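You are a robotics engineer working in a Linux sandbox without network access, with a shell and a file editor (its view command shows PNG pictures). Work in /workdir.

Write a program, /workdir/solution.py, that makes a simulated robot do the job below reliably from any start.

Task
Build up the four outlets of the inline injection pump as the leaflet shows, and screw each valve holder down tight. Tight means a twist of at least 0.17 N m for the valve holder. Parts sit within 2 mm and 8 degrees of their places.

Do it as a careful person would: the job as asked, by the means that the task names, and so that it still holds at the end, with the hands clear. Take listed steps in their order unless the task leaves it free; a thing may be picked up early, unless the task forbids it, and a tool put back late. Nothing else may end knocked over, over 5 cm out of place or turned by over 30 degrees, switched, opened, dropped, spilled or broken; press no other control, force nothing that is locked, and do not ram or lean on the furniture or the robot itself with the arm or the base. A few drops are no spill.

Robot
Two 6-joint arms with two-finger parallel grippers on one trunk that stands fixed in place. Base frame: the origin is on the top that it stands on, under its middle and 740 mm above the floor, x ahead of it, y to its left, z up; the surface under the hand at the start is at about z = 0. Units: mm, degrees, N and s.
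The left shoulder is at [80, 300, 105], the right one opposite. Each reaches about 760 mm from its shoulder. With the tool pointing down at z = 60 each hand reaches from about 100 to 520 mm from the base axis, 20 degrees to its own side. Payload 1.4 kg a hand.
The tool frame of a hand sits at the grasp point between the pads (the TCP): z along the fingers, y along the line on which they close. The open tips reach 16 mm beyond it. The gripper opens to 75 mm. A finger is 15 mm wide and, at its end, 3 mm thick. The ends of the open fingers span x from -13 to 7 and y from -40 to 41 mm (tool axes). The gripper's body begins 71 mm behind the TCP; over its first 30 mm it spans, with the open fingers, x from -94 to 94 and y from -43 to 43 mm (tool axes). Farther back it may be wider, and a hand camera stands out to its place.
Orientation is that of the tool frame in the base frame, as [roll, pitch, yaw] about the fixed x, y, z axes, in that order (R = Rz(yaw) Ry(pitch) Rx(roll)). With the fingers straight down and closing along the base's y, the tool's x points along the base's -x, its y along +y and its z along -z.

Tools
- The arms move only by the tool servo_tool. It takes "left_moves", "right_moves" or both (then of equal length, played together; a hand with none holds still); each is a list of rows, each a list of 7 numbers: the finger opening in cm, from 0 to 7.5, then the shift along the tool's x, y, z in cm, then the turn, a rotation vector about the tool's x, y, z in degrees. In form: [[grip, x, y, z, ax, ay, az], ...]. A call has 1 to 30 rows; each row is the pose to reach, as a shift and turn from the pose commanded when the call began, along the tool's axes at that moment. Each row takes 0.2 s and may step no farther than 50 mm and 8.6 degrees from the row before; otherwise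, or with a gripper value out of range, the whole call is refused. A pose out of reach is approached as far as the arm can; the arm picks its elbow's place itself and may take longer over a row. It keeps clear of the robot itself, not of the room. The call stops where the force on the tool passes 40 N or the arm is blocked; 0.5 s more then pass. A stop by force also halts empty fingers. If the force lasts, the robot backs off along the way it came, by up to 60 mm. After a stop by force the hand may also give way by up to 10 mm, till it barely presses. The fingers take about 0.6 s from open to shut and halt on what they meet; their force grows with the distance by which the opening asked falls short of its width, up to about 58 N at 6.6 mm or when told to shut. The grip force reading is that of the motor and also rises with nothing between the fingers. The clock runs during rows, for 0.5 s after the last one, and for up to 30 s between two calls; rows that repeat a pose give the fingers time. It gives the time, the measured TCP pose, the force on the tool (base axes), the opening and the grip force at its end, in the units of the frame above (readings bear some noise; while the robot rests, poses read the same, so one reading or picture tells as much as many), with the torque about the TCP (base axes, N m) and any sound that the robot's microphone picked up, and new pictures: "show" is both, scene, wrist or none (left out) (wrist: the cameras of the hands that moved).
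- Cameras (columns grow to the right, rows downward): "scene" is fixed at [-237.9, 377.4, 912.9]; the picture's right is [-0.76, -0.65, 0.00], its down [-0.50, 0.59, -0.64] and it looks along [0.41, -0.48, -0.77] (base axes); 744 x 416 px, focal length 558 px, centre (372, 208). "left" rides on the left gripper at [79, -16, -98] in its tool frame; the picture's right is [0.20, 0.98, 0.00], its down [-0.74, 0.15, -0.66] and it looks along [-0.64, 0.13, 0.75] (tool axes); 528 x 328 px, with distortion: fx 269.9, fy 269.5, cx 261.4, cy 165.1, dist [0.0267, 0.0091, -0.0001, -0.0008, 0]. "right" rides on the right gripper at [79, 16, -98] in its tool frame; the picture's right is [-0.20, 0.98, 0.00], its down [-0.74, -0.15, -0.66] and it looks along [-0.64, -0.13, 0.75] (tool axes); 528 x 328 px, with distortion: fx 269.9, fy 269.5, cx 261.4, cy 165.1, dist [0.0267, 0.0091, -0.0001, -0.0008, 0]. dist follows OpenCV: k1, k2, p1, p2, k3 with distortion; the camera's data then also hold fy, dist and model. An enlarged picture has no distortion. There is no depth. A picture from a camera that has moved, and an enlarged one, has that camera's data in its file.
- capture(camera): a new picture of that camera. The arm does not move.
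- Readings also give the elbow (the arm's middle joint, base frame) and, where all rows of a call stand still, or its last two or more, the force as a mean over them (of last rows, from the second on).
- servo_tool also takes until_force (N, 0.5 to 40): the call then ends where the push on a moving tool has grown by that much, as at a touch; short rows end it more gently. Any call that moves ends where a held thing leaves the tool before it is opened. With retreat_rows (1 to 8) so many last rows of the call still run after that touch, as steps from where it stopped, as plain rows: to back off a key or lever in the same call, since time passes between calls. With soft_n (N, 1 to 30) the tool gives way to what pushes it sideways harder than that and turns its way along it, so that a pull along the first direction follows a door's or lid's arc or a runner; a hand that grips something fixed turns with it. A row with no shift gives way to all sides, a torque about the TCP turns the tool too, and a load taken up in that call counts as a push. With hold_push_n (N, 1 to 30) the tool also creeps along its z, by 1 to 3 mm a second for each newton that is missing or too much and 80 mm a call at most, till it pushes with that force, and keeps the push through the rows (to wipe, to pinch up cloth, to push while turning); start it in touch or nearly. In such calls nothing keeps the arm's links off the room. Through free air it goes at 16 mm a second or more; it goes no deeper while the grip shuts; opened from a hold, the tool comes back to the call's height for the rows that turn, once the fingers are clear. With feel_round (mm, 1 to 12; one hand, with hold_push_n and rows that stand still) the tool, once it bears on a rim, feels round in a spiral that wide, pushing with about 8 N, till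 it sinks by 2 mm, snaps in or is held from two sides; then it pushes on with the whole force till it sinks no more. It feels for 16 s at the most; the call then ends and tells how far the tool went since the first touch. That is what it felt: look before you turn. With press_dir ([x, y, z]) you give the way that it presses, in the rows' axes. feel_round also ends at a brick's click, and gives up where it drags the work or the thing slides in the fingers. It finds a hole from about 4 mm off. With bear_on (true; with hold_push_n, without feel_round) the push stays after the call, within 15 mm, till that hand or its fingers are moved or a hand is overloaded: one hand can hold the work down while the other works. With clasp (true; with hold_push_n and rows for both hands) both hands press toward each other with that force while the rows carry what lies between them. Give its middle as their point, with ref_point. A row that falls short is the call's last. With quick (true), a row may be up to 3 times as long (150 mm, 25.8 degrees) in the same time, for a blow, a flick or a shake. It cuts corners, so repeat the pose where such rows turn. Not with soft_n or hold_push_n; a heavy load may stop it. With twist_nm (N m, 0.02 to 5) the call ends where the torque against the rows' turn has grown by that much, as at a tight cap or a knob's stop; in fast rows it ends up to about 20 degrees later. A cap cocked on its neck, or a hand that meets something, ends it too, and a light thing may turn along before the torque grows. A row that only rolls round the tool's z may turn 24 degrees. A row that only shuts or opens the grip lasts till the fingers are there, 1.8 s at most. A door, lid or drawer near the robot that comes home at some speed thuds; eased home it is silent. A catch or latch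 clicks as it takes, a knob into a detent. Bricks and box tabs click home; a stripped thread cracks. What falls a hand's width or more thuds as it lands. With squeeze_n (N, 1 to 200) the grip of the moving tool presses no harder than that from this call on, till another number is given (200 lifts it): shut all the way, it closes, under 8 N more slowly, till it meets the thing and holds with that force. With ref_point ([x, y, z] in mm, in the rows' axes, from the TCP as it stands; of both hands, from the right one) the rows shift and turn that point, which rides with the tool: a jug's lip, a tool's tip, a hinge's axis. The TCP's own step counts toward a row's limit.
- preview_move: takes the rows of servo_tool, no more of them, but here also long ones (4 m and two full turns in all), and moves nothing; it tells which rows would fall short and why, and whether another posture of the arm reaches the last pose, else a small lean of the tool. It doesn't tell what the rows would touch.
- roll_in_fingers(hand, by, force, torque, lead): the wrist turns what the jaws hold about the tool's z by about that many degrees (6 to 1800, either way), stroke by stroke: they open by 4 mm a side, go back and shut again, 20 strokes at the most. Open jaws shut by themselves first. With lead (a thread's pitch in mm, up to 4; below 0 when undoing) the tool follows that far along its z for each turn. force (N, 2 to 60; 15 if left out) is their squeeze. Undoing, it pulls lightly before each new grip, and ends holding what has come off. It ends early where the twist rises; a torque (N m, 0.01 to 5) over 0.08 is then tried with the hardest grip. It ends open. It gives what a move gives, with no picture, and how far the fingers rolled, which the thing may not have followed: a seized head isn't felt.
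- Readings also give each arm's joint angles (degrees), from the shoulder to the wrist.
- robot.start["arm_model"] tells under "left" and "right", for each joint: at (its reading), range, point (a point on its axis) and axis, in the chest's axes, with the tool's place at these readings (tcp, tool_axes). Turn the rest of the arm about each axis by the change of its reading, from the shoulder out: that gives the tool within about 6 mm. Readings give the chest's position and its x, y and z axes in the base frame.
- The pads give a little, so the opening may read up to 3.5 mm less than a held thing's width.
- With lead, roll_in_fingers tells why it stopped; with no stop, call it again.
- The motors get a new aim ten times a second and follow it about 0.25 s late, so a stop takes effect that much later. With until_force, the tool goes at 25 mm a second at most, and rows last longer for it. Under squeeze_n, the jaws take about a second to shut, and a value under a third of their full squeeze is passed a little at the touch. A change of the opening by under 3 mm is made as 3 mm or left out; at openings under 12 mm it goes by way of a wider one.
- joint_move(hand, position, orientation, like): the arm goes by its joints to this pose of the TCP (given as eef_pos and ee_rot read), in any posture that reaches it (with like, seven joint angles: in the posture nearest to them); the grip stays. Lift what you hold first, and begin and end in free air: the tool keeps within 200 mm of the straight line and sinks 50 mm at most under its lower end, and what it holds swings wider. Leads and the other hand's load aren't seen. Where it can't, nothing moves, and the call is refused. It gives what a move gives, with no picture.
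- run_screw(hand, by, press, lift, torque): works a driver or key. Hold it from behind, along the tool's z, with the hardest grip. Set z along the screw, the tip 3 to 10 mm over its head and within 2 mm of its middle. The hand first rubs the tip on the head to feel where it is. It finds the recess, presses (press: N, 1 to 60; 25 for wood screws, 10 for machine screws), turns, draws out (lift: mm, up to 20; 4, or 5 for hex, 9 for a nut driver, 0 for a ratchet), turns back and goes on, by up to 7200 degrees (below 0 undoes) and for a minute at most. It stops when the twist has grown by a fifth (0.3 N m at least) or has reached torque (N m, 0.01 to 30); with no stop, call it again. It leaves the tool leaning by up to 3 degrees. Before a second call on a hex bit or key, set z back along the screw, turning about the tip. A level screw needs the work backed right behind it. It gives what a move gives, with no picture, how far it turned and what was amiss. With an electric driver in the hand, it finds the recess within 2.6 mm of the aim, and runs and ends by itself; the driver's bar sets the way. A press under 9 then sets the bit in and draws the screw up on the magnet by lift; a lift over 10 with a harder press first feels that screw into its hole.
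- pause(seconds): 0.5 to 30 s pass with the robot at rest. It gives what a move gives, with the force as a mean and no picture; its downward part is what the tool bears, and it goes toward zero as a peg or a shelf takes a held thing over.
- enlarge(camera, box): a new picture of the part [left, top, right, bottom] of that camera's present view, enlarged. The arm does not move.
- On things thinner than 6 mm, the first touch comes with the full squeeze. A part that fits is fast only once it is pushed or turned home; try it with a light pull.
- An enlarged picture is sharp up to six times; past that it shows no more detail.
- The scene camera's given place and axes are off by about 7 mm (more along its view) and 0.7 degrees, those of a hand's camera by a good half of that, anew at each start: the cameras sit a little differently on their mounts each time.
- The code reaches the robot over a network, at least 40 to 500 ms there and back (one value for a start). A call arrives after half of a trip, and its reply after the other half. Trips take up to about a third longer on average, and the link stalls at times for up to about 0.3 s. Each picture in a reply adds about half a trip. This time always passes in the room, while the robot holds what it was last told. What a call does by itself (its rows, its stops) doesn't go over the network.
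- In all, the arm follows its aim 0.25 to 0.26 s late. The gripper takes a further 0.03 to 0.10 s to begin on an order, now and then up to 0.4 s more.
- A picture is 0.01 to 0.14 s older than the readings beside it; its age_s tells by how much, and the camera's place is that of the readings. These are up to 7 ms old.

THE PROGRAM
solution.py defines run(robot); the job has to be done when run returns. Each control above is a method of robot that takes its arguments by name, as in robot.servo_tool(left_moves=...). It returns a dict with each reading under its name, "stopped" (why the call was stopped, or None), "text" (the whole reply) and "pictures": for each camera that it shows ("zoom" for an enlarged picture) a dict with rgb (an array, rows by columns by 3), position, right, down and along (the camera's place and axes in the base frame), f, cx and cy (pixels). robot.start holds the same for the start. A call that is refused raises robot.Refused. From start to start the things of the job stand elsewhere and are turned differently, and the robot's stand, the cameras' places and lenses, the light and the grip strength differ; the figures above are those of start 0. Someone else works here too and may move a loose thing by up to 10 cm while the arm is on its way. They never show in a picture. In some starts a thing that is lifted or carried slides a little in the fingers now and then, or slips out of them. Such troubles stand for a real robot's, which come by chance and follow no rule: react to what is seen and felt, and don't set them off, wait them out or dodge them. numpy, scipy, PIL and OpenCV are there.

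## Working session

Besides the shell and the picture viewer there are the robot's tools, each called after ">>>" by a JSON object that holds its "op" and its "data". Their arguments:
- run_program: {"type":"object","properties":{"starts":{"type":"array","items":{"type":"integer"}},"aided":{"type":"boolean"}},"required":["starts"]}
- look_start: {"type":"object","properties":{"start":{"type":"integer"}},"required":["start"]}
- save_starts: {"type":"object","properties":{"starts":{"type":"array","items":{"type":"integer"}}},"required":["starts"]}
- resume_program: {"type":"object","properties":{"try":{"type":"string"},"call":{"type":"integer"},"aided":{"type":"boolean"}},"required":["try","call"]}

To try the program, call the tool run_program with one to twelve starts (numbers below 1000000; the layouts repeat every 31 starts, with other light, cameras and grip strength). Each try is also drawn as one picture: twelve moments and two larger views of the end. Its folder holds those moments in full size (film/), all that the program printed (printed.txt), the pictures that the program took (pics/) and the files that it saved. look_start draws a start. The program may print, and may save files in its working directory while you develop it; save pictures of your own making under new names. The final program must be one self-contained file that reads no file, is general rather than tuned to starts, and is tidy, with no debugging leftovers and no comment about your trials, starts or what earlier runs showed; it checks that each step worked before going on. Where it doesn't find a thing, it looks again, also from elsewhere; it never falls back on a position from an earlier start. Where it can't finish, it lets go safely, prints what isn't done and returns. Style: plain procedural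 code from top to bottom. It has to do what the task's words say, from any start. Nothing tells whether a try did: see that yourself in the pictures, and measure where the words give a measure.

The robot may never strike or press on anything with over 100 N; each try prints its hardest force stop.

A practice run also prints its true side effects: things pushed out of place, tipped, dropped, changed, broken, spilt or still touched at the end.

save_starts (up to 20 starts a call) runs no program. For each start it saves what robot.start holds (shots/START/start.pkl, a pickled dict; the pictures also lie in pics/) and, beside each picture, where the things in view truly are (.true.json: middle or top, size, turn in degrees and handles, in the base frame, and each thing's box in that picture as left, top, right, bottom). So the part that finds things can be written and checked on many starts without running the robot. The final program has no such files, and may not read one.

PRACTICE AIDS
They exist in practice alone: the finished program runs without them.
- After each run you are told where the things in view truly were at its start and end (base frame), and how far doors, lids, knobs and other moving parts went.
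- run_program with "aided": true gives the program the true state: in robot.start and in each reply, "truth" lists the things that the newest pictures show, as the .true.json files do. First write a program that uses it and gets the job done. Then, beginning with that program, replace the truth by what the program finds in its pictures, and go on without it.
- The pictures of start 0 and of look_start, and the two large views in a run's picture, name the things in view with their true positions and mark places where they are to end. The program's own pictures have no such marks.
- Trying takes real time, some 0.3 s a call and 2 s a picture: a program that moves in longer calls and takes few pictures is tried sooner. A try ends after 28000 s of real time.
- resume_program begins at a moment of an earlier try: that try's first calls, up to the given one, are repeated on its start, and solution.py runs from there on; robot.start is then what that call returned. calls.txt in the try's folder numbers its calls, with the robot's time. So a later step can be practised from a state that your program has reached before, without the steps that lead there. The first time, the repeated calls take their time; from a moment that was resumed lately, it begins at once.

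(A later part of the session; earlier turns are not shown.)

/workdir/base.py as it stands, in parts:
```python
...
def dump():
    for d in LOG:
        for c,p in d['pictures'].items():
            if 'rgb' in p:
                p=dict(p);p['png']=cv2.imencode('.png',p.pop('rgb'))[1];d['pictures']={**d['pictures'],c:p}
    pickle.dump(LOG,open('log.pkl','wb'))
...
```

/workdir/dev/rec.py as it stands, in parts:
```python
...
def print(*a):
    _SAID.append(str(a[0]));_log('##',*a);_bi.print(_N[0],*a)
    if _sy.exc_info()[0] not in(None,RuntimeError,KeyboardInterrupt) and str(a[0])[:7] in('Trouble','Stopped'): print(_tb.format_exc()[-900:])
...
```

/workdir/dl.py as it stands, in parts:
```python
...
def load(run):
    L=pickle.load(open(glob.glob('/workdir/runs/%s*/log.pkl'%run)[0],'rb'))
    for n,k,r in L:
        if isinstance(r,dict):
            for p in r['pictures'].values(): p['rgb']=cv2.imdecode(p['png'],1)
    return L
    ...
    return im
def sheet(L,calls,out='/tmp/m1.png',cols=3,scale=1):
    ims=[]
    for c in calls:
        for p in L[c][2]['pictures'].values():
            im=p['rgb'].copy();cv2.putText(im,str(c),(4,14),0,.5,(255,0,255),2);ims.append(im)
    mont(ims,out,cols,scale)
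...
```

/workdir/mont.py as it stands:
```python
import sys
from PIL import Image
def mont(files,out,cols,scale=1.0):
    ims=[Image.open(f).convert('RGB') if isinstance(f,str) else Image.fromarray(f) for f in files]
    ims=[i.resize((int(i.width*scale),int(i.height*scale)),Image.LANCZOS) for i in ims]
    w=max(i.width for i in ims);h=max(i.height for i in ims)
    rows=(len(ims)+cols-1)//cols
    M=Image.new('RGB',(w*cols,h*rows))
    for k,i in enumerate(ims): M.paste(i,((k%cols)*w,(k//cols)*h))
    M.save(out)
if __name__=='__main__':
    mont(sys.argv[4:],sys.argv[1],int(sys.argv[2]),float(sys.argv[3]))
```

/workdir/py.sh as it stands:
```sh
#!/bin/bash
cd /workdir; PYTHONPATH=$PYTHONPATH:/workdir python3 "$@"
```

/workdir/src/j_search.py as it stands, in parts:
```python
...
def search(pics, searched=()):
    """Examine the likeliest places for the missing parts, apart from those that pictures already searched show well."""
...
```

```bash
cd /workdir; awk '$1>=1030 && $1<=1330' runs/030_start3/detail.txt | grep -v " ck$" | cut -c1-170
```

```text
1032     foot [ 0.1 -0.7  5.9] held [ 0.2 -0.  -0.2  0.1  0.9 -0. ] 0.74 [-0.5, -0.5, -0.3] 21.6
1034     foot [1.3 1.5 3.9] held [ 0.  -0.  -0.1  0.1  0.7  0. ] 0.73 [0.7, -0.4, 3.5] 21.6
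1039     foot [-0.8 -0.5  6.2] held [ 0.2 -0.  -0.2 -0.   0.8 -0. ] 0.74 [0.1, 1.1, -0.9] 21.6
1045     foot [-0.2 -0.3  6. ] held [ 0.1 -0.  -0.2 -0.   0.8 -0.2] 0.74 [-0.8, 1.3, -2.1] 21.6
1047     foot [-0.3  0.1  3.9] held [ 0.1 -0.  -0.1 -0.   0.8 -0. ] 0.73 [0.1, -0.5, 1.1] 21.6
1053     foot [0.4 1.2 5.9] held [ 0.2 -0.  -0.2  0.   0.8  0. ] 0.73 [-0.5, 0.8, -1.6] 21.6
1055     foot [1.2 2.4 3.6] held [ 0.1 -0.  -0.1  0.1  0.9  0.1] 0.72 [0.0, -0.4, 3.9] 21.6
1059     foot [-0.5 -0.9  5.8] held [ 0.1 -0.  -0.1 -0.   0.7  0. ] 0.73 [0.4, 0.6, -1.6] 21.6
1061     foot [0.6 0.4 2.5] held [ 0.   0.  -0.1  0.1  0.7  0.1] 0.72 [0.8, -0.7, 2.2] 21.6
1063     turn 120 [ -1.9 -28.3] Mz 0.05 [-1.0, 0.7, 6.8] 21.6
1070 ## Trouble: a valve holder is not in its bore.
1070 RECOVER [ 288. -569.  146.]
1072   examine [ 287. -570.  148.]
1080     identify valve holder (286.4 -562.9 125.1 lean 1 head 35) 0.44 cpu 2.7
1080 ## examined [ 287. -570.  148.] ('valve holder', '(286.4 -562.9 125.1 lean 1 head 35)', None)
1080 PLAN valve holder bore 2 (194.1 -490.9 0.2 lean 0 head -3) None cpu 2.7
1080 PLAN valve holder bore 2 (150.6 -578.0 0.6 lean 0 head 15) None cpu 2.8
1080 PLAN valve holder bore 2 (286.4 -562.9 125.1 lean 1 head 35) ('tilt', 20, 'yaw', -120, 22) cpu 1.4
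1083     watch [ 0.3  0.9  0.9  0.1 -0.3 -1.1] 0.36 392 err [-12.    1.3 -33.1   0.    0.1  -0.2]
1088     watch [-0.  -1.8 -1.   0.1  0.1 -3.5] 0.35 344 err [-0.4  0.7  0.5  0.1 -0.1 -0.1]
1091     watch [ 0.2 -0.6 -0.3  0.   0.  -2.7] 0.34 344 err [ 0.2  0.5  0.2 -0.  -0.  -0.1]
1093     watch [ 0.1 -0.1 -0.5 -0.  -0.4  2.2] 0.34 258 err [ 0.7 -0.  -0.3 -0.9  0.  -2.5]
1094   taken [ 0.8  0.3 -0.5  0.4  0.  -0.4] 21.8
1097     HOLD CHANGED [  8.1  -0.3   5.1  -0.6 -13.7   1.4] [ 0.4 -0.1  0.   0.4 -0.9 -0.2] 0.2
1097 ## Trouble: a place is out of reach.
1097 RECOVER [ 288. -570.  177.]
1098 ## set aside valve holder 6
1101     HOLD CHANGED [ 0.6 -0.1 -0.7  0.3  2.   0.4] [ 1.5 -0.3 -0.7  0.3  2.   0.4] 0.74
1104   examine [  60. -540.   24.]
1111     identify valve holder (62.0 -535.6 0.8 lean 1 head 29) 0.71 cpu 2.1
1111 ## examined [  60. -540.   24.] ('valve holder', '(62.0 -535.6 0.8 lean 1 head 29)', None)
1111 PLAN valve holder bore 2 (194.1 -490.9 0.2 lean 0 head -3) ('tilt', 25, 'yaw', 0, 22) cpu 2.3
1114     watch [ 2.  -0.6 -1.3 -0.2 -0.3 -2.1] 0.77 390 err [-22.1   0.7 -41.8   0.2   0.3   0. ]
1118     watch [ 1.1 -0.   0.4 -0.1 -0.1  0.6] 0.75 398 err [-0.1  0.7  0.2  0.   0.1  0. ]
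1121     watch [-0.5 -0.4  0.   0.1  0.1 -0.2] 0.76 400 err [ 0.3 -0.1  0.1 -0.  -0.1  0. ]
1123     watch [-0.1 -0.3  0.   0.1  0.2 -0. ] 0.74 320 err [ 0.3  0.1  0.4 -0.  -0.2 -0.1]
1124   taken [-0.2 -0.3  0.5  0.1  0.3 -0.1] 21.6
1131     foot [ 1.  -0.6 25.3] held [ 0.5 -0.1 -0.3  0.2  0.9  0.1] 0.73 [-0.8, 0.7, -1.1] 21.6
1136     foot [-1.3 -0.1 23.8] held [ 0.5 -0.1 -0.3  0.2  0.8 -0.2] 0.74 [0.1, -0.9, 0.0] 21.6
1138     foot [ 0.9  4.4 20.8] held [ 0.6 -0.1 -0.3  0.2  0.8 -0.1] 0.74 [-0.1, 0.1, 1.5] 21.6
1143     foot [ 0.3 -1.5 24.5] held [ 0.5 -0.1 -0.3  0.2  0.8  0.1] 0.74 [0.6, 0.3, -0.1] 21.6
1148     foot [-0.2  0.4 25. ] held [ 0.5 -0.1 -0.3  0.2  0.7 -0. ] 0.73 [-0.2, 0.0, -1.0] 21.6
1150     foot [ 1.2  4.4 20.7] held [ 0.7 -0.1 -0.4  0.2  0.9 -0. ] 0.74 [0.1, -1.4, 1.9] 21.6
1155     foot [ 0.3 -0.2 23.1] held [ 0.4 -0.1 -0.3  0.2  0.7  0.1] 0.73 [-0.2, 0.6, -1.3] 21.6
1161     foot [-0.7  1.  24.6] held [ 0.5 -0.1 -0.3  0.2  0.7 -0.1] 0.73 [0.0, 0.1, 0.1] 21.6
1163     foot [ 1.3  3.9 19.9] held [ 0.6 -0.1 -0.3  0.2  0.8  0. ] 0.74 [0.3, -1.1, 0.3] 21.6
1168     foot [ 0.2 -0.6  5.9] held [ 0.1 -0.  -0.2  0.1  1.3 -0.2] 0.71 [-1.3, 1.2, -1.6] 21.6
1170     foot [ 0.1 -0.4  3.4] held [ 0.1 -0.  -0.2  0.1  1.3 -0.4] 0.7 [1.4, -0.8, 4.2] 21.6
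1175     foot [-0.2 -0.7  6.1] held [ 0.1 -0.1 -0.2  0.1  1.4 -0. ] 0.71 [0.6, -0.2, -0.1] 21.6
1177     foot [-0.6 -0.9  3.4] held [ 0.1 -0.1 -0.2  0.1  1.3 -0.2] 0.72 [0.5, -0.6, 2.2] 21.6
1181     foot [-0.3  0.8  5.9] held [ 0.3 -0.1 -0.3  0.2  1.6 -0.1] 0.7 [-1.8, 0.9, -1.4] 21.6
1183     foot [-0.6  0.9  3.5] held [ 0.1 -0.1 -0.2  0.1  1.3 -0.2] 0.7 [0.6, -0.8, 5.4] 21.6
1187     foot [-0.4 -0.5  5.6] held [ 0.2 -0.1 -0.2  0.1  1.4 -0.2] 0.72 [-0.8, 0.9, -1.8] 21.6
1189     foot [-0.6 -0.7  3.4] held [ 0.  -0.  -0.2  0.1  1.2 -0.4] 0.7 [-0.5, 1.0, 3.1] 21.6
1196     foot [-0.4  0.3  5. ] held [ 0.3 -0.1 -0.3  0.2  1.6 -0.4] 0.7 [0.0, 0.9, -0.7] 21.6
1198     foot [-0.1  2.2  3.4] held [ 0.3 -0.1 -0.3  0.1  1.5 -0.3] 0.72 [1.5, -0.2, 3.6] 21.6
1203     foot [ 1.7 -0.7  5.9] held [ 0.3 -0.1 -0.2  0.2  1.3 -0.3] 0.72 [-0.6, 1.2, -2.0] 21.6
1206     foot [ 1.3 -0.7  6. ] held [ 0.3 -0.1 -0.2  0.2  1.5 -0.1] 0.71 [0.9, 0.2, 0.9] 21.6
1208     foot [ 0.7 -0.8  3.4] held [ 0.3 -0.1 -0.2  0.2  1.4 -0.4] 0.73 [0.7, -1.1, 3.7] 21.6
1213     foot [-1.5 -0.6  4.9] held [ 0.2 -0.1 -0.2  0.1  1.3 -0.3] 0.72 [-0.1, -1.1, 0.0] 21.6
1216     foot [-1.  -0.2  6. ] held [ 0.2 -0.1 -0.2  0.1  1.3 -0.2] 0.71 [-0.1, -0.1, -1.0] 21.6
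1218     foot [-1.   0.4  3.4] held [ 0.2 -0.1 -0.2  0.1  1.2 -0.3] 0.71 [0.6, -0.5, 3.4] 21.6
1222     foot [0.5 0.  5.6] held [ 0.2 -0.1 -0.2  0.1  1.3 -0.2] 0.71 [-0.7, 1.1, -0.9] 21.6
1224     foot [-0.2  2.5  3.2] held [ 0.2 -0.1 -0.2  0.1  1.3 -0.4] 0.71 [-0.2, -0.3, 2.5] 21.6
1229     foot [0.9 1.4 5.9] held [ 0.3 -0.1 -0.2  0.1  1.1 -0.2] 0.71 [0.1, 0.6, -1.1] 21.6
1233     foot [-0.3  2.9  5.8] held [ 0.3 -0.1 -0.2  0.1  1.  -0.1] 0.69 [-0.9, 1.9, -0.7] 21.6
1235     foot [0.8 2.4 0. ] held [-0.1  0.  -0.   0.4  1.7 -0.6] 0.71 [0.9, -1.3, 0.4] 21.6
1242     foot [ 0.4 -1.4  5.5] held [ 0.   0.  -0.1  0.4  1.7 -0.5] 0.7 [0.0, -0.3, 0.6] 21.6
1245     foot [ 0.  -1.8  5.9] held [-0.1  0.   0.   0.4  1.5 -0.4] 0.7 [0.7, -0.3, -0.2] 21.6
1247     foot [ 0.3 -0.8  4.6] held [-0.1  0.  -0.   0.4  1.8 -0.5] 0.7 [0.3, -1.1, 4.7] 21.6
1252     foot [-1.  -0.5  5.3] held [-0.   0.  -0.   0.3  1.7 -0.5] 0.7 [-0.2, -0.7, -0.3] 21.6
1257     foot [-1.6  1.4  5.6] held [-0.1  0.  -0.   0.3  1.7 -0.4] 0.7 [-0.3, -0.7, -1.3] 21.6
1259     foot [-1.1  2.7  3.8] held [-0.   0.  -0.   0.3  1.7 -0.5] 0.7 [0.1, -1.8, 3.7] 21.6
1264     foot [ 1.2 -1.1  6.7] held [-0.   0.  -0.   0.4  1.6 -0.4] 0.71 [-1.1, 1.7, -0.6] 21.6
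1266     foot [2.3 1.3 4.1] held [-0.1  0.1  0.   0.4  1.5 -0.5] 0.7 [0.8, -1.1, 2.7] 21.6
1272     foot [-1.3 -0.6  5.6] held [-0.1  0.   0.   0.3  1.5 -0.5] 0.7 [0.4, 0.0, -0.3] 21.6
1274     foot [-0.9  0.6  4.3] held [-0.   0.  -0.   0.3  1.7 -0.5] 0.71 [0.8, -0.5, 4.3] 21.6
1281     foot [ 1.2 -0.1  5.8] held [-0.1  0.  -0.   0.4  1.7 -0.4] 0.7 [-0.8, 1.2, -2.3] 21.6
1284     foot [1.2 0.6 6.2] held [-0.1  0.   0.   0.3  1.4 -0.5] 0.69 [-0.2, 0.6, -1.1] 21.6
1286     foot [1.  2.2 3.5] held [-0.1  0.  -0.   0.4  1.8 -0.3] 0.7 [0.6, -0.4, 4.3] 21.6
1287 ## Trouble: a valve holder does not go into bore 3.
1287 RECOVER [ 291. -571.  152.]
1295     foot [ 0.3 -1.3 24.7] held [ 0.4 -0.  -0.1  0.3  1.1 -0.5] 0.73 [-1.1, 1.1, -1.6] 21.6
1298     foot [-0.4 -0.4 24.7] held [ 0.5 -0.  -0.2  0.3  1.2 -0.4] 0.71 [0.0, -1.0, -0.1] 21.6
1300     foot [-0.8 -0.7 17.4] held [ 0.4 -0.  -0.1  0.3  1.3 -0.5] 0.73 [0.4, -1.2, -1.3] 21.6
1305     foot [-0.1 -0.4  5.5] held [-0.2  0.   0.   0.3  1.4 -0.3] 0.7 [-0.9, -1.2, -1.0] 21.6
1307     foot [1.2 1.9 3.3] held [-0.1  0.   0.   0.3  1.6 -0.3] 0.7 [0.9, -0.9, 2.7] 21.6
1312     foot [-0.3  0.2  6.7] held [ 0.2 -0.  -0.1  0.3  1.5 -0.4] 0.7 [-0.2, -0.9, 0.1] 21.6
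1314     foot [1.5 2.8 3.2] held [-0.2  0.1  0.1  0.3  1.4 -0.4] 0.7 [1.4, -0.7, 1.1] 21.6
1319      locate pump 0 [-1.6  1.1  0.8 -0.1  0.  -0.2] 0.7 321
1319     foot [ 0.9 -0.2  5.2] held [-0.1  0.   0.   0.3  1.4 -0.4] 0.69 [-0.8, 0.3, -1.5] 21.6
1323     foot [-0.6  1.8  6.1] held [ 0.2 -0.  -0.1  0.2  1.4 -0.3] 0.7 [-0.9, -1.1, 0.9] 21.6
1325     foot [-0.6  1.7  0.9] held [-0.1  0.   0.   0.2  1.5 -0.6] 0.7 [0.7, -1.1, 0.3] 21.6
1327     turn 120 [ -1.9 -28.2] Mz 0.04 [-0.5, -0.1, -2.8] 21.6
```

```bash
cd /workdir && awk '$1>=1060 && $1<=1400' runs/030_start11/detail.txt | grep -v " ck$" | cut -c1-170
```

```text
1060     turn 60 [-6.5 57.5] Mz 0.02 [1.5, 0.1, 2.3] 21.6
1066    holder [-6.4 56.8]
1069     turn 60 [-6.6 57.5] Mz 0.02 [0.8, 0.7, 2.9] 21.6
1074    holder [-6.7 57.1]
1077     turn 60 [-6.9 57.8] Mz 0.01 [0.8, 0.8, 1.1] 21.6
1083    holder [-7.  57.1]
1086    [stopped: stopped in row 6 (right hand): the torque grew by the amount asked; the commanded pose is now the measured one]
1086     turn 60 [-7.1 84.8] Mz -0.02 [-0.8, -0.7, 0.3] 21.6
1087     turn 5 [-7.1 82.8] Mz 0.29 [-1.5, 0.6, -0.5] 21.6
1088     turn 5 [-7.1 79.5] Mz 0.4 [-0.8, -0.3, 0.4] 21.8
1090   TIGHT 2 1855.4
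1090 PLAN valve holder bore 1 (135.8 -220.6 -0.7 lean 0 head -2) None cpu 2.5
1090 PLAN valve holder bore 1 (117.0 -153.4 12.2 lean 90 head -82) None cpu 1.0
1090 PLAN valve holder bore - (135.8 -220.6 -0.7 lean 0 head -2) ('tilt', -12, 'yaw', 120, 22) cpu 1.1
1094     watch [-0.4  0.4 -0.2  0.3 -0.3 -0.4] 0.73 384 err [  7.3  -1.4 -47.4  -0.2  -0.    0.9]
1096 ## Trouble: the arm has been stopped on its way.
1096 RECOVER [ 138. -218.   24.]
1098 PLAN valve holder bore 1 (137.5 -218.7 -0.9 lean 0 head -3) None cpu 2.2
1098 PLAN valve holder bore 1 (117.0 -153.4 12.2 lean 90 head -82) None cpu 1.0
1098 PLAN valve holder bore - (137.5 -218.7 -0.9 lean 0 head -3) ('tilt', -4, 'yaw', 120, 22) cpu 1.2
1101     watch [ 0.   0.5 -0.6  0.2 -0.2  0.3] 0.71 388 err [  2.9  -2.1 -48.9   0.7   0.5   0.5]
1106     watch [-0.6  0.2  0.7  0.2  0.1  0.2] 0.73 386 err [-0.6  0.3 -0.9  0.   0.3  0. ]
1108     watch [ 0.3 -0.2  0.1  0.2  0.1  0.4] 0.71 294 err [ 0.3  0.  -0.3  0.2  0.2  0.3]
1109   taken [ 0.2 -0.  -0.2  0.2 -0.4  0.7] 21.6
1109 ## set aside valve holder -4
1115   examine [105. -25.  24.]
1123     identify valve holder (104.8 -25.0 0.5 lean 0 head 30) 0.73 cpu 2.1
1123 ## examined [105. -25.  24.] ('valve holder', '(104.8 -25.0 0.5 lean 0 head 30)', None)
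1123 PLAN valve holder bore 1 (117.0 -153.4 12.2 lean 90 head -82) None cpu 1.0
1123 PLAN valve holder bore 1 (104.8 -25.0 0.5 lean 0 head 30) ('tilt', 12, 'yaw', 60, 22) cpu 1.4
1126     watch [ 0.4  1.  -1.3  0.3 -0.1 -0.1] 0.78 388 err [ -9.8  -0.3 -45.2  -0.1   0.1   0.1]
1130     watch [ 0.1  0.4  0.2 -0.1 -0.   0.1] 0.74 392 err [ 0.1  0.  -0.2 -0.1  0.  -0.1]
1132     watch [ 0.3  0.3 -0.2 -0.2  0.1  0.2] 0.7 308 err [ 0.4 -0.2 -0.1 -0.2 -0.1  0.1]
1133   taken [ 0.6 -0.4 -0.2 -0.1  0.3  0.3] 21.6
1139     foot [ 0.1  0.9 24.5] held [ 0.6 -0.1 -0.7  0.1  1.1 -0.1] 0.74 [-0.1, -0.7, -1.3] 21.6
1143     foot [-0.1 -0.3 24.3] held [ 0.5 -0.1 -0.5  0.1  1.  -0.3] 0.74 [0.7, 0.0, 0.0] 21.6
1145     HOLD CHANGED [ 0.2 -0.1 -0.8  0.1  1.3 -0.2] [ 0.8 -0.1 -0.8  0.1  1.3 -0.2] 0.73
1145     foot [ 0.1 -0.4 18.1] held [ 0.8 -0.1 -0.8  0.1  1.3 -0.2] 0.73 [0.8, 0.7, -0.1] 21.6
1148     foot [0.5 0.5 5.9] held [ 0.1 -0.  -0.1  0.1  0.2 -0. ] 0.74 [1.2, -0.3, -1.1] 21.6
1150     foot [ 0.2 -0.4  2.5] held [-0.1 -0.   0.   0.1 -0.  -0.2] 0.74 [0.3, 0.1, 4.3] 21.6
1152     turn 120 [-1.9 50. ] Mz 0.05 [-0.3, -1.9, 16.2] 21.6
1158 ## Trouble: a valve holder is not in its bore.
1158 RECOVER [ 221. -159.  145.]
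1160   examine [ 221. -160.  148.]
1167     identify valve holder (214.1 -160.2 125.7 lean 1 head 35) 0.44 cpu 5.1
1167 ## examined [ 221. -160.  148.] ('valve holder', '(214.1 -160.2 125.7 lean 1 head 35)', None)
1167 PLAN valve holder bore 1 (117.0 -153.4 12.2 lean 90 head -82) None cpu 1.2
1167 PLAN valve holder bore 1 (214.1 -160.2 125.7 lean 1 head 35) ('tilt', 12, 'yaw', 0, 22) cpu 1.1
1170     watch [-0.1 -0.4  0.9 -0.4  0.2 -0.7] 0.49 390 err [ -8.1   0.6 -33.9  -0.    0.1   0. ]
1174     watch [-0.7 -0.8  0.7 -0.4  0.1  0.1] 0.45 392 err [ 0.2 -0.1 -0.7  0.1  0.1  0.1]
1176     watch [-1.5 -0.5  1.7  0.5  0.5 -2. ] 0.47 322 err [-0.4 -0.   0.3 -0.  -0.2  0.1]
1177   taken [-2.2  0.6  1.9  0.6  0.3 -1.9] 21.6
1180     HOLD CHANGED [ 8.7 -0.2  0.2  0.1 -9.5  2.3] [-0.2  0.   0.4  0.8  0.5  0.2] 0.36
1180 ## Trouble: a place is out of reach.
1180 RECOVER [ 222. -157.  175.]
1181 ## set aside valve holder 3
1187   examine [105. -25.  24.]
1195     identify valve holder (105.4 -25.2 0.2 lean 0 head 30) 0.72 cpu 2.2
1195 ## examined [105. -25.  24.] ('valve holder', '(105.4 -25.2 0.2 lean 0 head 30)', None)
1195 ## Trouble: a valve holder is hard to get into bore 2.
1195 RECOVER [161.  16.  35.]
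1196 PLAN valve holder bore 1 (117.0 -153.4 12.2 lean 90 head -82) None cpu 1.1
1196 PLAN valve holder bore 1 (105.4 -25.2 0.2 lean 0 head 30) ('tilt', 12, 'yaw', 60, 22) cpu 1.5
1199     watch [ 0.4  1.3 -1.5  0.5  0.1 -0.3] 0.77 388 err [ -9.9  -0.6 -45.9   0.3  -0.    0.1]
1204     watch [-0.2  0.3  0.5 -0.1  0.1  0.3] 0.75 392 err [-0.7  0.  -0.2 -0.1 -0.2  0.1]
1206     watch [ 0.3  0.3 -0.1 -0.2  0.3 -0.1] 0.73 312 err [-0.3 -0.3  0.1  0.  -0.3  0.5]
1207   taken [-0.4 -0.2 -0.1  0.2  0.5  0.4] 21.6
1214     foot [ 0.2 -0.  24. ] held [ 0.7 -0.1 -0.7  0.2  1.2 -0.2] 0.76 [0.1, 0.6, -1.2] 21.6
1216     foot [-1.1 -0.  21.3] held [ 0.7 -0.1 -0.7  0.1  1.3 -0.1] 0.75 [0.3, 0.7, 7.3] 21.6
1221     HOLD CHANGED [ 0.1 -0.1 -0.7  0.2  1.3 -0.1] [ 0.8 -0.2 -0.7  0.2  1.3 -0.1] 0.76
1221     foot [ 0.5  0.2 23.3] held [ 0.8 -0.2 -0.7  0.2  1.3 -0.1] 0.76 [-0.4, 0.5, -0.6] 21.6
1223     foot [-0.6 -0.1 18.6] held [ 0.3 -0.  -0.2  0.1 -0.3 -0.1] 0.76 [0.0, 0.4, 0.4] 21.6
1226     foot [0.5 0.2 5.5] held [ 0.2 -0.  -0.2  0.  -0.2 -0.1] 0.75 [0.9, 0.3, -0.7] 21.6
1228     foot [0.1 0.2 2.4] held [ 0.2 -0.  -0.2  0.  -0.1 -0.1] 0.76 [0.6, 0.6, 2.9] 21.6
1230     turn 120 [-1.9 49.4] Mz 0.02 [0.2, -0.7, 3.3] 21.6
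1236    holder [-0.9 48.8]
1239     turn 110 [-1.4 59.6] Mz 0.04 [0.5, 0.0, 1.3] 21.6
1244    holder [-1.5 59.1]
1247     turn 120 [-2.  59.5] Mz 0.07 [0.8, 0.0, 0.8] 21.6
1253    holder [-2.1 58.2]
1256     turn 119 [-2.6 59.6] Mz 0.03 [1.6, -0.5, 0.7] 21.6
1261    holder [-2.5 59.1]
1264     turn 120 [-3.  59.5] Mz 0.05 [2.2, 2.1, -0.2] 21.6
1270    holder [-3.  59.2]
1273     turn 120 [-3.5 59.2] Mz 0.04 [1.2, -0.6, 1.9] 21.6
1278    holder [-3.5 58.1]
1281     turn 119 [-4.  59.6] Mz 0.01 [-0.4, 1.7, -5.4] 21.6
1286    holder [-4.  59.2]
1289     turn 120 [-4.5 59.2] Mz 0.03 [1.4, 0.2, 1.2] 21.6
1294    holder [-4.7 58.6]
1297     turn 120 [-5.2 59.5] Mz 0.1 [-0.2, 1.1, 5.1] 21.6
1302    holder [-5.1 59.3]
1305     turn 120 [-5.6 59.8] Mz 0.06 [2.4, 0.8, 1.6] 21.6
1310    holder [-5.6 59.3]
1313     turn 120 [-6.1 59.4] Mz 0.04 [0.1, 1.6, -0.2] 21.6
1318    holder [-6.  59.3]
1321     turn 120 [-6.5 59.4] Mz 0.01 [1.2, 0.5, 5.3] 21.6
1326    holder [-6.5 58.4]
1329    [stopped: stopped in row 12 (right hand): the torque grew by the amount asked; the commanded pose is now the measured one]
1329     turn 120 [ -6.7 111.9] Mz -0.13 [-1.0, 0.6, -0.4] 21.6
1330     turn 5 [ -6.8 110.6] Mz 0.32 [-0.2, 1.2, 0.5] 21.6
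1331     turn 5 [ -6.8 107.6] Mz 0.45 [1.0, 0.1, 0.0] 21.8
1333   TIGHT 1 2315.7
1333 PLAN valve holder bore 0 (116.6 -153.5 12.2 lean 90 head -82) None cpu 1.3
1333 PLAN valve holder bore - (116.6 -153.5 12.2 lean 90 head -82) ('tilt', -85, 'yaw', 130, 22) cpu 2.7
1336     watch [-0.2  1.7 -2.8 -0.1  0.1 -1.2] 0.61 398 err [ -7.4   9.2 -60.8  -0.   -0.    0.9]
1340     watch [0.2 0.2 0.3 0.1 0.  0. ] 0.63 396 err [-0.6 -0.1  0.2  0.   0.1  0.7]
1342     watch [ 0.2  0.4 -0.4  0.1  0.  -0.2] 0.58 312 err [-0.5  0.4  0.6  0.1  0.3  0.5]
1343   taken [ 0.4 -0.2  0.1  0.4 -0.4 -0. ] 24.4
1343 ## set aside valve holder -85
1349   examine [105. -25.  13.]
1356     identify valve holder (106.6 -4.7 12.3 lean 90 head -90) 0.53 cpu 2.2
1356 ## examined [105. -25.  13.] ('valve holder', '(106.6 -4.7 12.3 lean 90 head -90)', None)
1356 PLAN valve holder bore 0 (106.6 -4.7 12.3 lean 90 head -90) None cpu 1.3
1356 PLAN valve holder bore - (106.6 -4.7 12.3 lean 90 head -90) ('tilt', -48, 'yaw', 140, 22) cpu 1.0
1359     watch [ 0.2  2.  -1.  -0.2  0.1 -0.2] 0.67 351 err [-42.   -0.6 -44.3  -0.    0.3   0.2]
1363     watch [-0.4  0.1  0.2  0.1 -0.   0.1] 0.67 326 err [ 0.3  0.1  0.4 -0.  -0.1  0. ]
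1365     watch [ 0.  -0.4  0.3 -0.  -0.1  0. ] 0.66 268 err [ 0.4 -0.4  0.4  0.  -0.1  0.1]
1366   taken [0.9 0.  0.4 0.1 0.1 0.1] 24.6
1366 ## set aside valve holder -48
1373   examine [ 305. -350.   24.]
1381     identify valve holder (301.5 -348.3 -0.0 lean 0 head 46) 0.72 cpu 2.0
1381 ## examined [ 305. -350.   24.] ('valve holder', '(301.5 -348.3 -0.0 lean 0 head 46)', None)
1381 PLAN valve holder bore 0 (301.5 -348.3 -0.0 lean 0 head 46) ('tilt', 12, 'yaw', 0, 22) cpu 1.4
1384     watch [ 0.8  0.4 -0.2 -0.2 -0.5 -1.2] 0.79 388 err [ -9.4  -0.7 -47.8   0.1   0.2  -0.2]
1389     watch [ 0.4  0.2  0.6 -0.1 -0.  -0.2] 0.79 392 err [ 0.7  0.4 -0.4 -0.1  0.1  0.1]
1392     watch [ 0.1 -0.3  0.3 -0.1  0.   0.3] 0.78 392 err [ 0.4  0.4 -0.   0.1 -0.1  0.1]
1394     watch [ 0.5 -0.  -0.4 -0.2  0.2  0.2] 0.75 308 err [ 0.3  0.7  0.4 -0.  -0.2  0.4]
1395   taken [ 0.4 -0.4  0.1 -0.1  0.4  0.6] 21.6
```

```bash
cd /workdir && cat > t23.py <<'EOF'
from dl import *
L=load('030_start3')
ims=[]
for c in (1061,1065,1069,1138,1168,1170,1177,1198,1235,1286,1307,1325):
    for cc in (c,c+1,c+2):
        if 'zoom' in L[cc][2]['pictures']:
            im=L[cc][2]['pictures']['zoom']['rgb'].copy();cv2.putText(im,str(cc),(4,14),0,.5,(255,0,255),2);ims.append(im);break
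mont(ims,'/tmp/m1.png',3,1)
pickle.dump(L[1020:1330],open('keep/holder3.pkl','wb'))
EOF
./py.sh t23.py; ls -la keep/holder3.pkl
```

```text
-rw-r--r-- 1 agent agent 127144422 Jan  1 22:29 keep/holder3.pkl
```

View /tmp/m1.png

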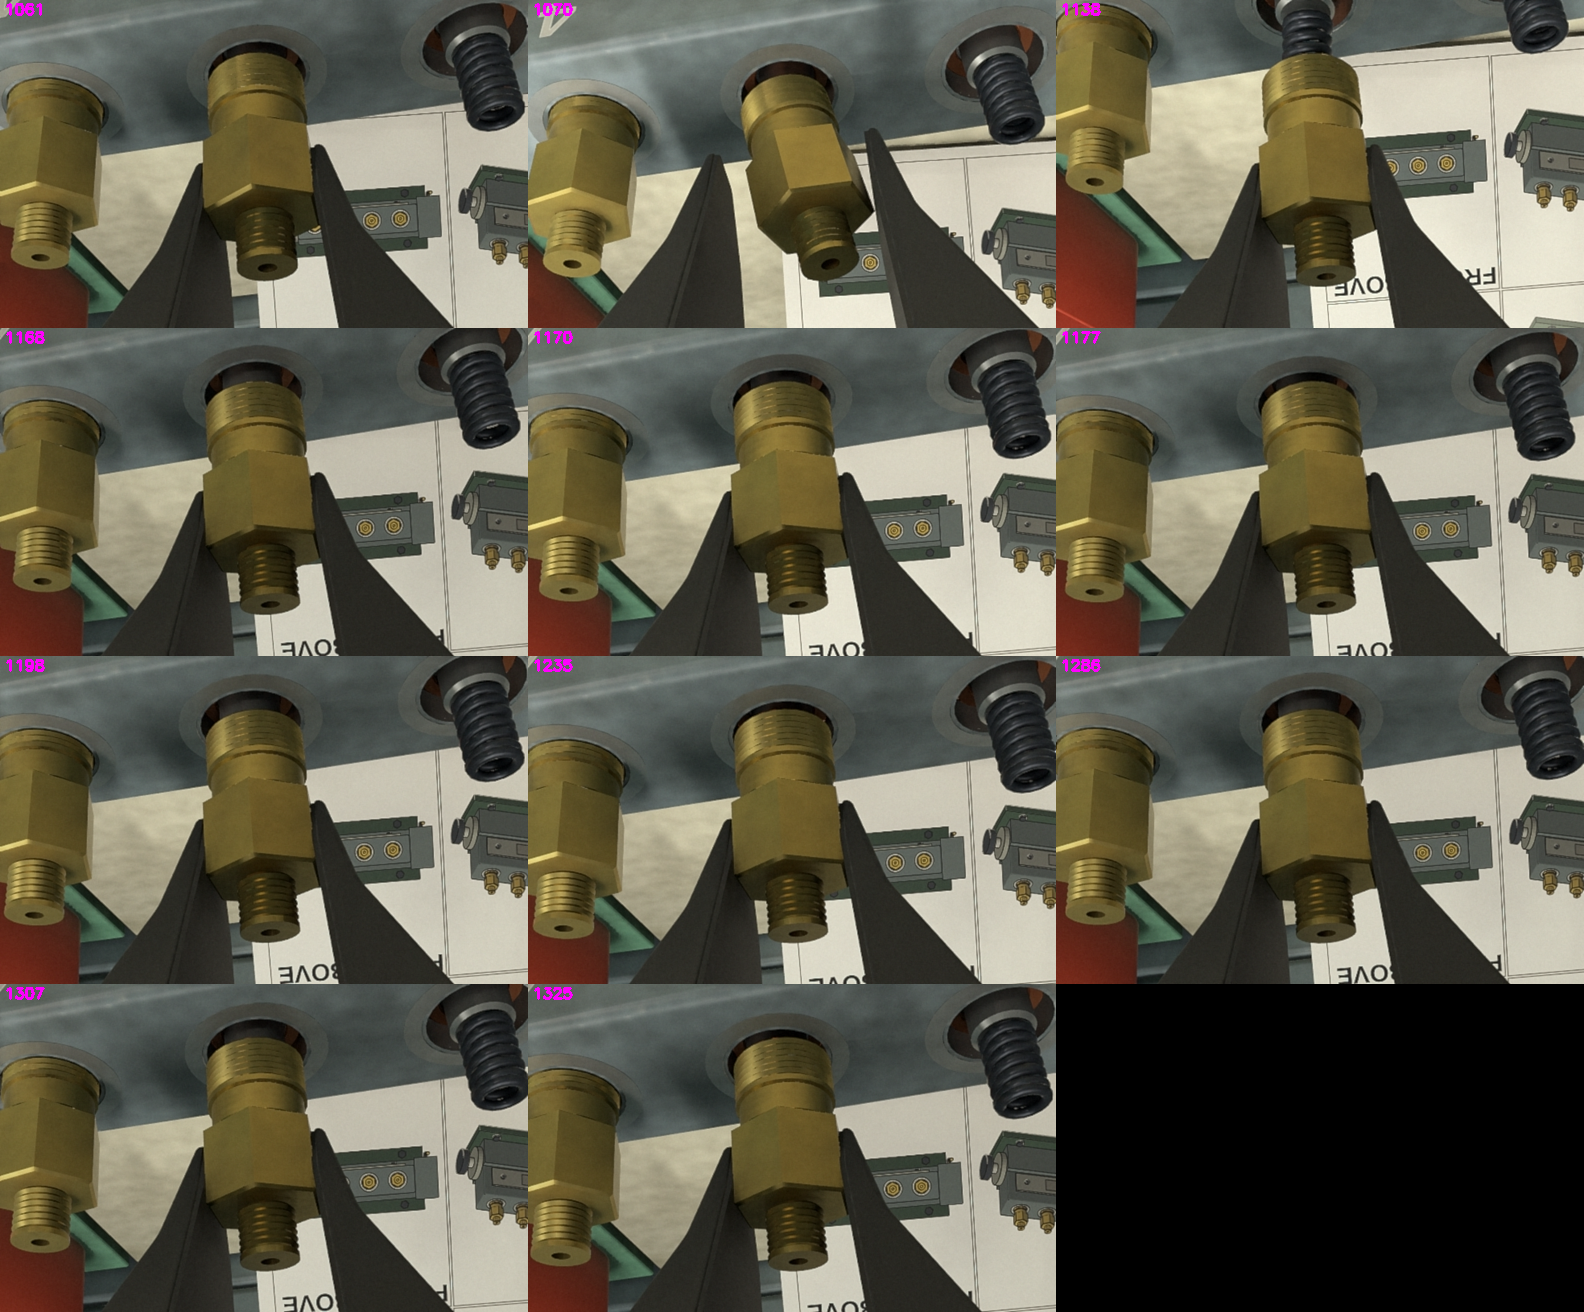

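```bash
cd /workdir && rm keep/holder3.pkl; cat > summ.py <<'EOF'
import sys,re,glob
for run in sys.argv[1:]:
  for f in sorted(glob.glob('/workdir/runs/%s*/detail.txt'%run)):
    print(f);cur=None;n=0
    def flush():
        if cur: print('  ',cur['call'],cur['what'],'| watch',cur['w'],'| feet',cur['f'],'| turns',cur['t'],'|',' '.join(cur['x']))
    for l in open(f):
        c=l.split()[0]
        if 'PLAN' in l and 'None' not in l:
            flush();m=re.search(r"PLAN \w+ (\w+) bore (\S+).*'tilt', (-?\d+).*cpu (\S+)",l);cur=dict(call=c,what='%s b%s t%s cpu%s'%m.groups(),w=0,f=0,t=0,x=[])
        elif not cur: continue
        elif ' watch [' in l: cur['w']+=1
        elif ' foot [' in l: cur['f']+=1
        elif ' turn ' in l: cur['t']+=1
        elif ' sits [' in l: v=re.search(r'\[(.*)\] (\S+)',l);cur['x'].append('z%s/%s'%(v[1].split()[2],v[2]))
        elif 'washer height' in l: cur['x'].append('wh'+l.split()[-1])
        elif 'NOT SIT' in l: cur['x'].append('NOT')
        elif 'TIGHT' in l: cur['x'].append('TIGHT')
        elif 'HOLD CH' in l: cur['x'].append('hold')
        elif '##' in l or 'sound' in l or 'REFUSED' in l: cur['x'].append('<'+l.strip().split('##')[-1][:70]+'>')
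    flush()
EOF
python3 summ.py 030
```

```text
/workdir/runs/030_start11/detail.txt
   70 barrel b3 t16 cpu5.8 | watch 4 | feet 6 | turns 0 | z0.8/0.88
   118 barrel b2 t20 cpu7.4 | watch 3 | feet 4 | turns 0 | z-0.4/0.86
   156 barrel b1 t25 cpu9.8 | watch 4 | feet 4 | turns 0 | z-0.1/0.79
   197 barrel b0 t30 cpu10.3 | watch 3 | feet 5 | turns 0 | z2.3/0.59
   233 valve b3 t0 cpu0.5 | watch 3 | feet 3 | turns 0 | z-0.8/0.87
   266 valve b2 t0 cpu0.5 | watch 3 | feet 2 | turns 0 | z-1./0.87
   292 valve b1 t0 cpu0.6 | watch 3 | feet 2 | turns 0 | z-1.2/0.8
   319 valve b0 t0 cpu1.0 | watch 4 | feet 4 | turns 0 | z-0.7/0.72
   357 washer b3 t0 cpu0.3 | watch 3 | feet 4 | turns 0 | wh0.0
   388 washer b2 t0 cpu0.3 | watch 3 | feet 4 | turns 0 | wh0.0
   417 washer b1 t0 cpu0.4 | watch 3 | feet 0 | turns 0 | < Trouble: the fingers did not close on a copper washer.>
   432 washer b1 t0 cpu0.4 | watch 4 | feet 4 | turns 0 | wh1.5
   466 washer b0 t0 cpu0.3 | watch 4 | feet 4 | turns 0 | wh0.0
   500 spring b3 t4 cpu0.7 | watch 3 | feet 4 | turns 0 | z0.3/0.74
   533 spring b2 t4 cpu0.7 | watch 3 | feet 2 | turns 0 | z0.2/0.76
   559 spring b1 t4 cpu0.8 | watch 4 | feet 3 | turns 0 | z0.2/0.73
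   592 spring b0 t4 cpu0.7 | watch 3 | feet 2 | turns 0 | z1.1/0.77
   617 holder b3 t20 cpu1.8 | watch 3 | feet 5 | turns 26 | TIGHT
   839 holder b- t-36 cpu1.1 | watch 4 | feet 0 | turns 0 | < set aside valve holder -36> < examined [ 305. -350.   24.] ('valve holder', '(302.4 -348.1 0.4 lean>
   868 holder b2 t16 cpu1.7 | watch 3 | feet 7 | turns 25 | TIGHT
   1090 holder b- t-12 cpu1.1 | watch 1 | feet 0 | turns 0 | < Trouble: the arm has been stopped on its way.>
   1098 holder b- t-4 cpu1.2 | watch 3 | feet 0 | turns 0 | < set aside valve holder -4> < examined [105. -25.  24.] ('valve holder', '(104.8 -25.0 0.5 lean 0 h>
   1123 holder b1 t12 cpu1.4 | watch 3 | feet 5 | turns 1 | hold < Trouble: a valve holder is not in its bore.> < examined [ 221. -160.  148.] ('valve holder', '(214.1 -160.2 125.7 le>
   1167 holder b1 t12 cpu1.1 | watch 3 | feet 0 | turns 0 | hold < Trouble: a place is out of reach.> < set aside valve holder 3> < examined [105. -25.  24.] ('valve holder', '(105.4 -25.2 0.2 lean 0 h> < Trouble: a valve holder is hard to get into bore 2.>
   1196 holder b1 t12 cpu1.5 | watch 3 | feet 6 | turns 15 | hold TIGHT
   1333 holder b- t-85 cpu2.7 | watch 3 | feet 0 | turns 0 | < set aside valve holder -85> < examined [105. -25.  13.] ('valve holder', '(106.6 -4.7 12.3 lean 90 >
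   1356 holder b- t-48 cpu1.0 | watch 3 | feet 0 | turns 0 | < set aside valve holder -48> < examined [ 305. -350.   24.] ('valve holder', '(301.5 -348.3 -0.0 lea>
   1381 holder b0 t12 cpu1.4 | watch 4 | feet 7 | turns 16 | TIGHT < clock 2684.0 pics 643 real s 3043 cpu 248>
/workdir/runs/030_start3/detail.txt
   70 barrel b3 t16 cpu3.6 | watch 3 | feet 6 | turns 0 | z0.2/0.88
   113 barrel b2 t16 cpu3.2 | watch 3 | feet 4 | turns 0 | z0.4/0.88
   147 barrel b1 t12 cpu2.5 | watch 3 | feet 4 | turns 0 | z-0.1/0.87
   178 barrel b0 t12 cpu2.0 | watch 3 | feet 6 | turns 0 | z0.7/0.8
   218 valve b3 t12 cpu2.4 | watch 4 | feet 4 | turns 0 | z-0.8/0.92
   257 valve b2 t8 cpu1.4 | watch 3 | feet 5 | turns 0 | z-0.8/0.9
   295 valve b1 t4 cpu1.1 | watch 4 | feet 3 | turns 0 | z-1./0.89
   327 valve b0 t4 cpu0.7 | watch 3 | feet 8 | turns 0 | hold z-1./0.89
   374 washer b3 t12 cpu2.0 | watch 4 | feet 4 | turns 0 | wh7.5 NOT < tap> wh1.5
   424 washer b2 t8 cpu1.0 | watch 4 | feet 6 | turns 0 | wh0.0
   470 washer b1 t8 cpu0.9 | watch 4 | feet 4 | turns 0 | wh0.0
   504 washer b0 t4 cpu0.7 | watch 3 | feet 6 | turns 0 | wh0.0
   544 spring b3 t12 cpu2.3 | watch 3 | feet 2 | turns 0 | z-0.2/0.76
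   570 spring b2 t12 cpu1.7 | watch 4 | feet 2 | turns 0 | z0.4/0.71
   602 spring b1 t-16 cpu1.6 | watch 3 | feet 3 | turns 0 | z1.5/0.7
   633 spring b0 t-25 cpu2.6 | watch 4 | feet 10 | turns 0 | z1.2/0.65
   692 holder b3 t20 cpu3.7 | watch 3 | feet 27 | turns 25 | TIGHT
   994 holder b2 t20 cpu2.2 | watch 4 | feet 12 | turns 1 | hold < Trouble: a valve holder is not in its bore.> < examined [ 287. -570.  148.] ('valve holder', '(286.4 -562.9 125.1 le>
   1080 holder b2 t20 cpu1.4 | watch 4 | feet 0 | turns 0 | hold < Trouble: a place is out of reach.> < set aside valve holder 6> hold < examined [  60. -540.   24.] ('valve holder', '(62.0 -535.6 0.8 lean >
   1111 holder b2 t25 cpu2.3 | watch 4 | feet 53 | turns 26 | < Trouble: a valve holder does not go into bore 3.> TIGHT
   1516 holder b1 t16 cpu1.6 | watch 4 | feet 5 | turns 25 | TIGHT
   1745 holder b0 t16 cpu1.6 | watch 4 | feet 16 | turns 12 | hold < dev limit> < clock 3223.7 pics 824 real s 4201 cpu 198>
```

```bash
cd /workdir && wc -l src/*.py && ls && df -h . | tail -1
```

```text
   82 src/a_geometry.py
  183 src/b_shapes.py
  201 src/c_vision.py
  123 src/d_arm.py
  218 src/e_moves.py
  206 src/f_looks.py
  202 src/g_survey.py
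  154 src/h_plan.py
  290 src/i_handle.py
  238 src/j_search.py
   92 src/m_main.py
 1989 total
__pycache__
base.py
dev
dl.py
e1.py
e2.py
e3.py
ed.py
errm.py
keep
kin.py
ld.py
meas.py
mk.sh
mont.py
old
pics
prof.py
pump_fit.pkl
py.sh
rs.sh
runs
shots
show_truth.py
solution.py
src
start0
summ.py
t1.py
t10.py
t11.py
t12.py
t13.py
t14.py
t15.py
t16.py
t17.py
t18.py
t19.py
t2.py
t20.py
t21.py
t22.py
t23.py
t3.py
t4.py
t5.py
t6.py
t7.py
t8.py
t9.py
topview.py
tray_fit.pkl
/dev/vda        252G  9.3G   72G  12% /
```

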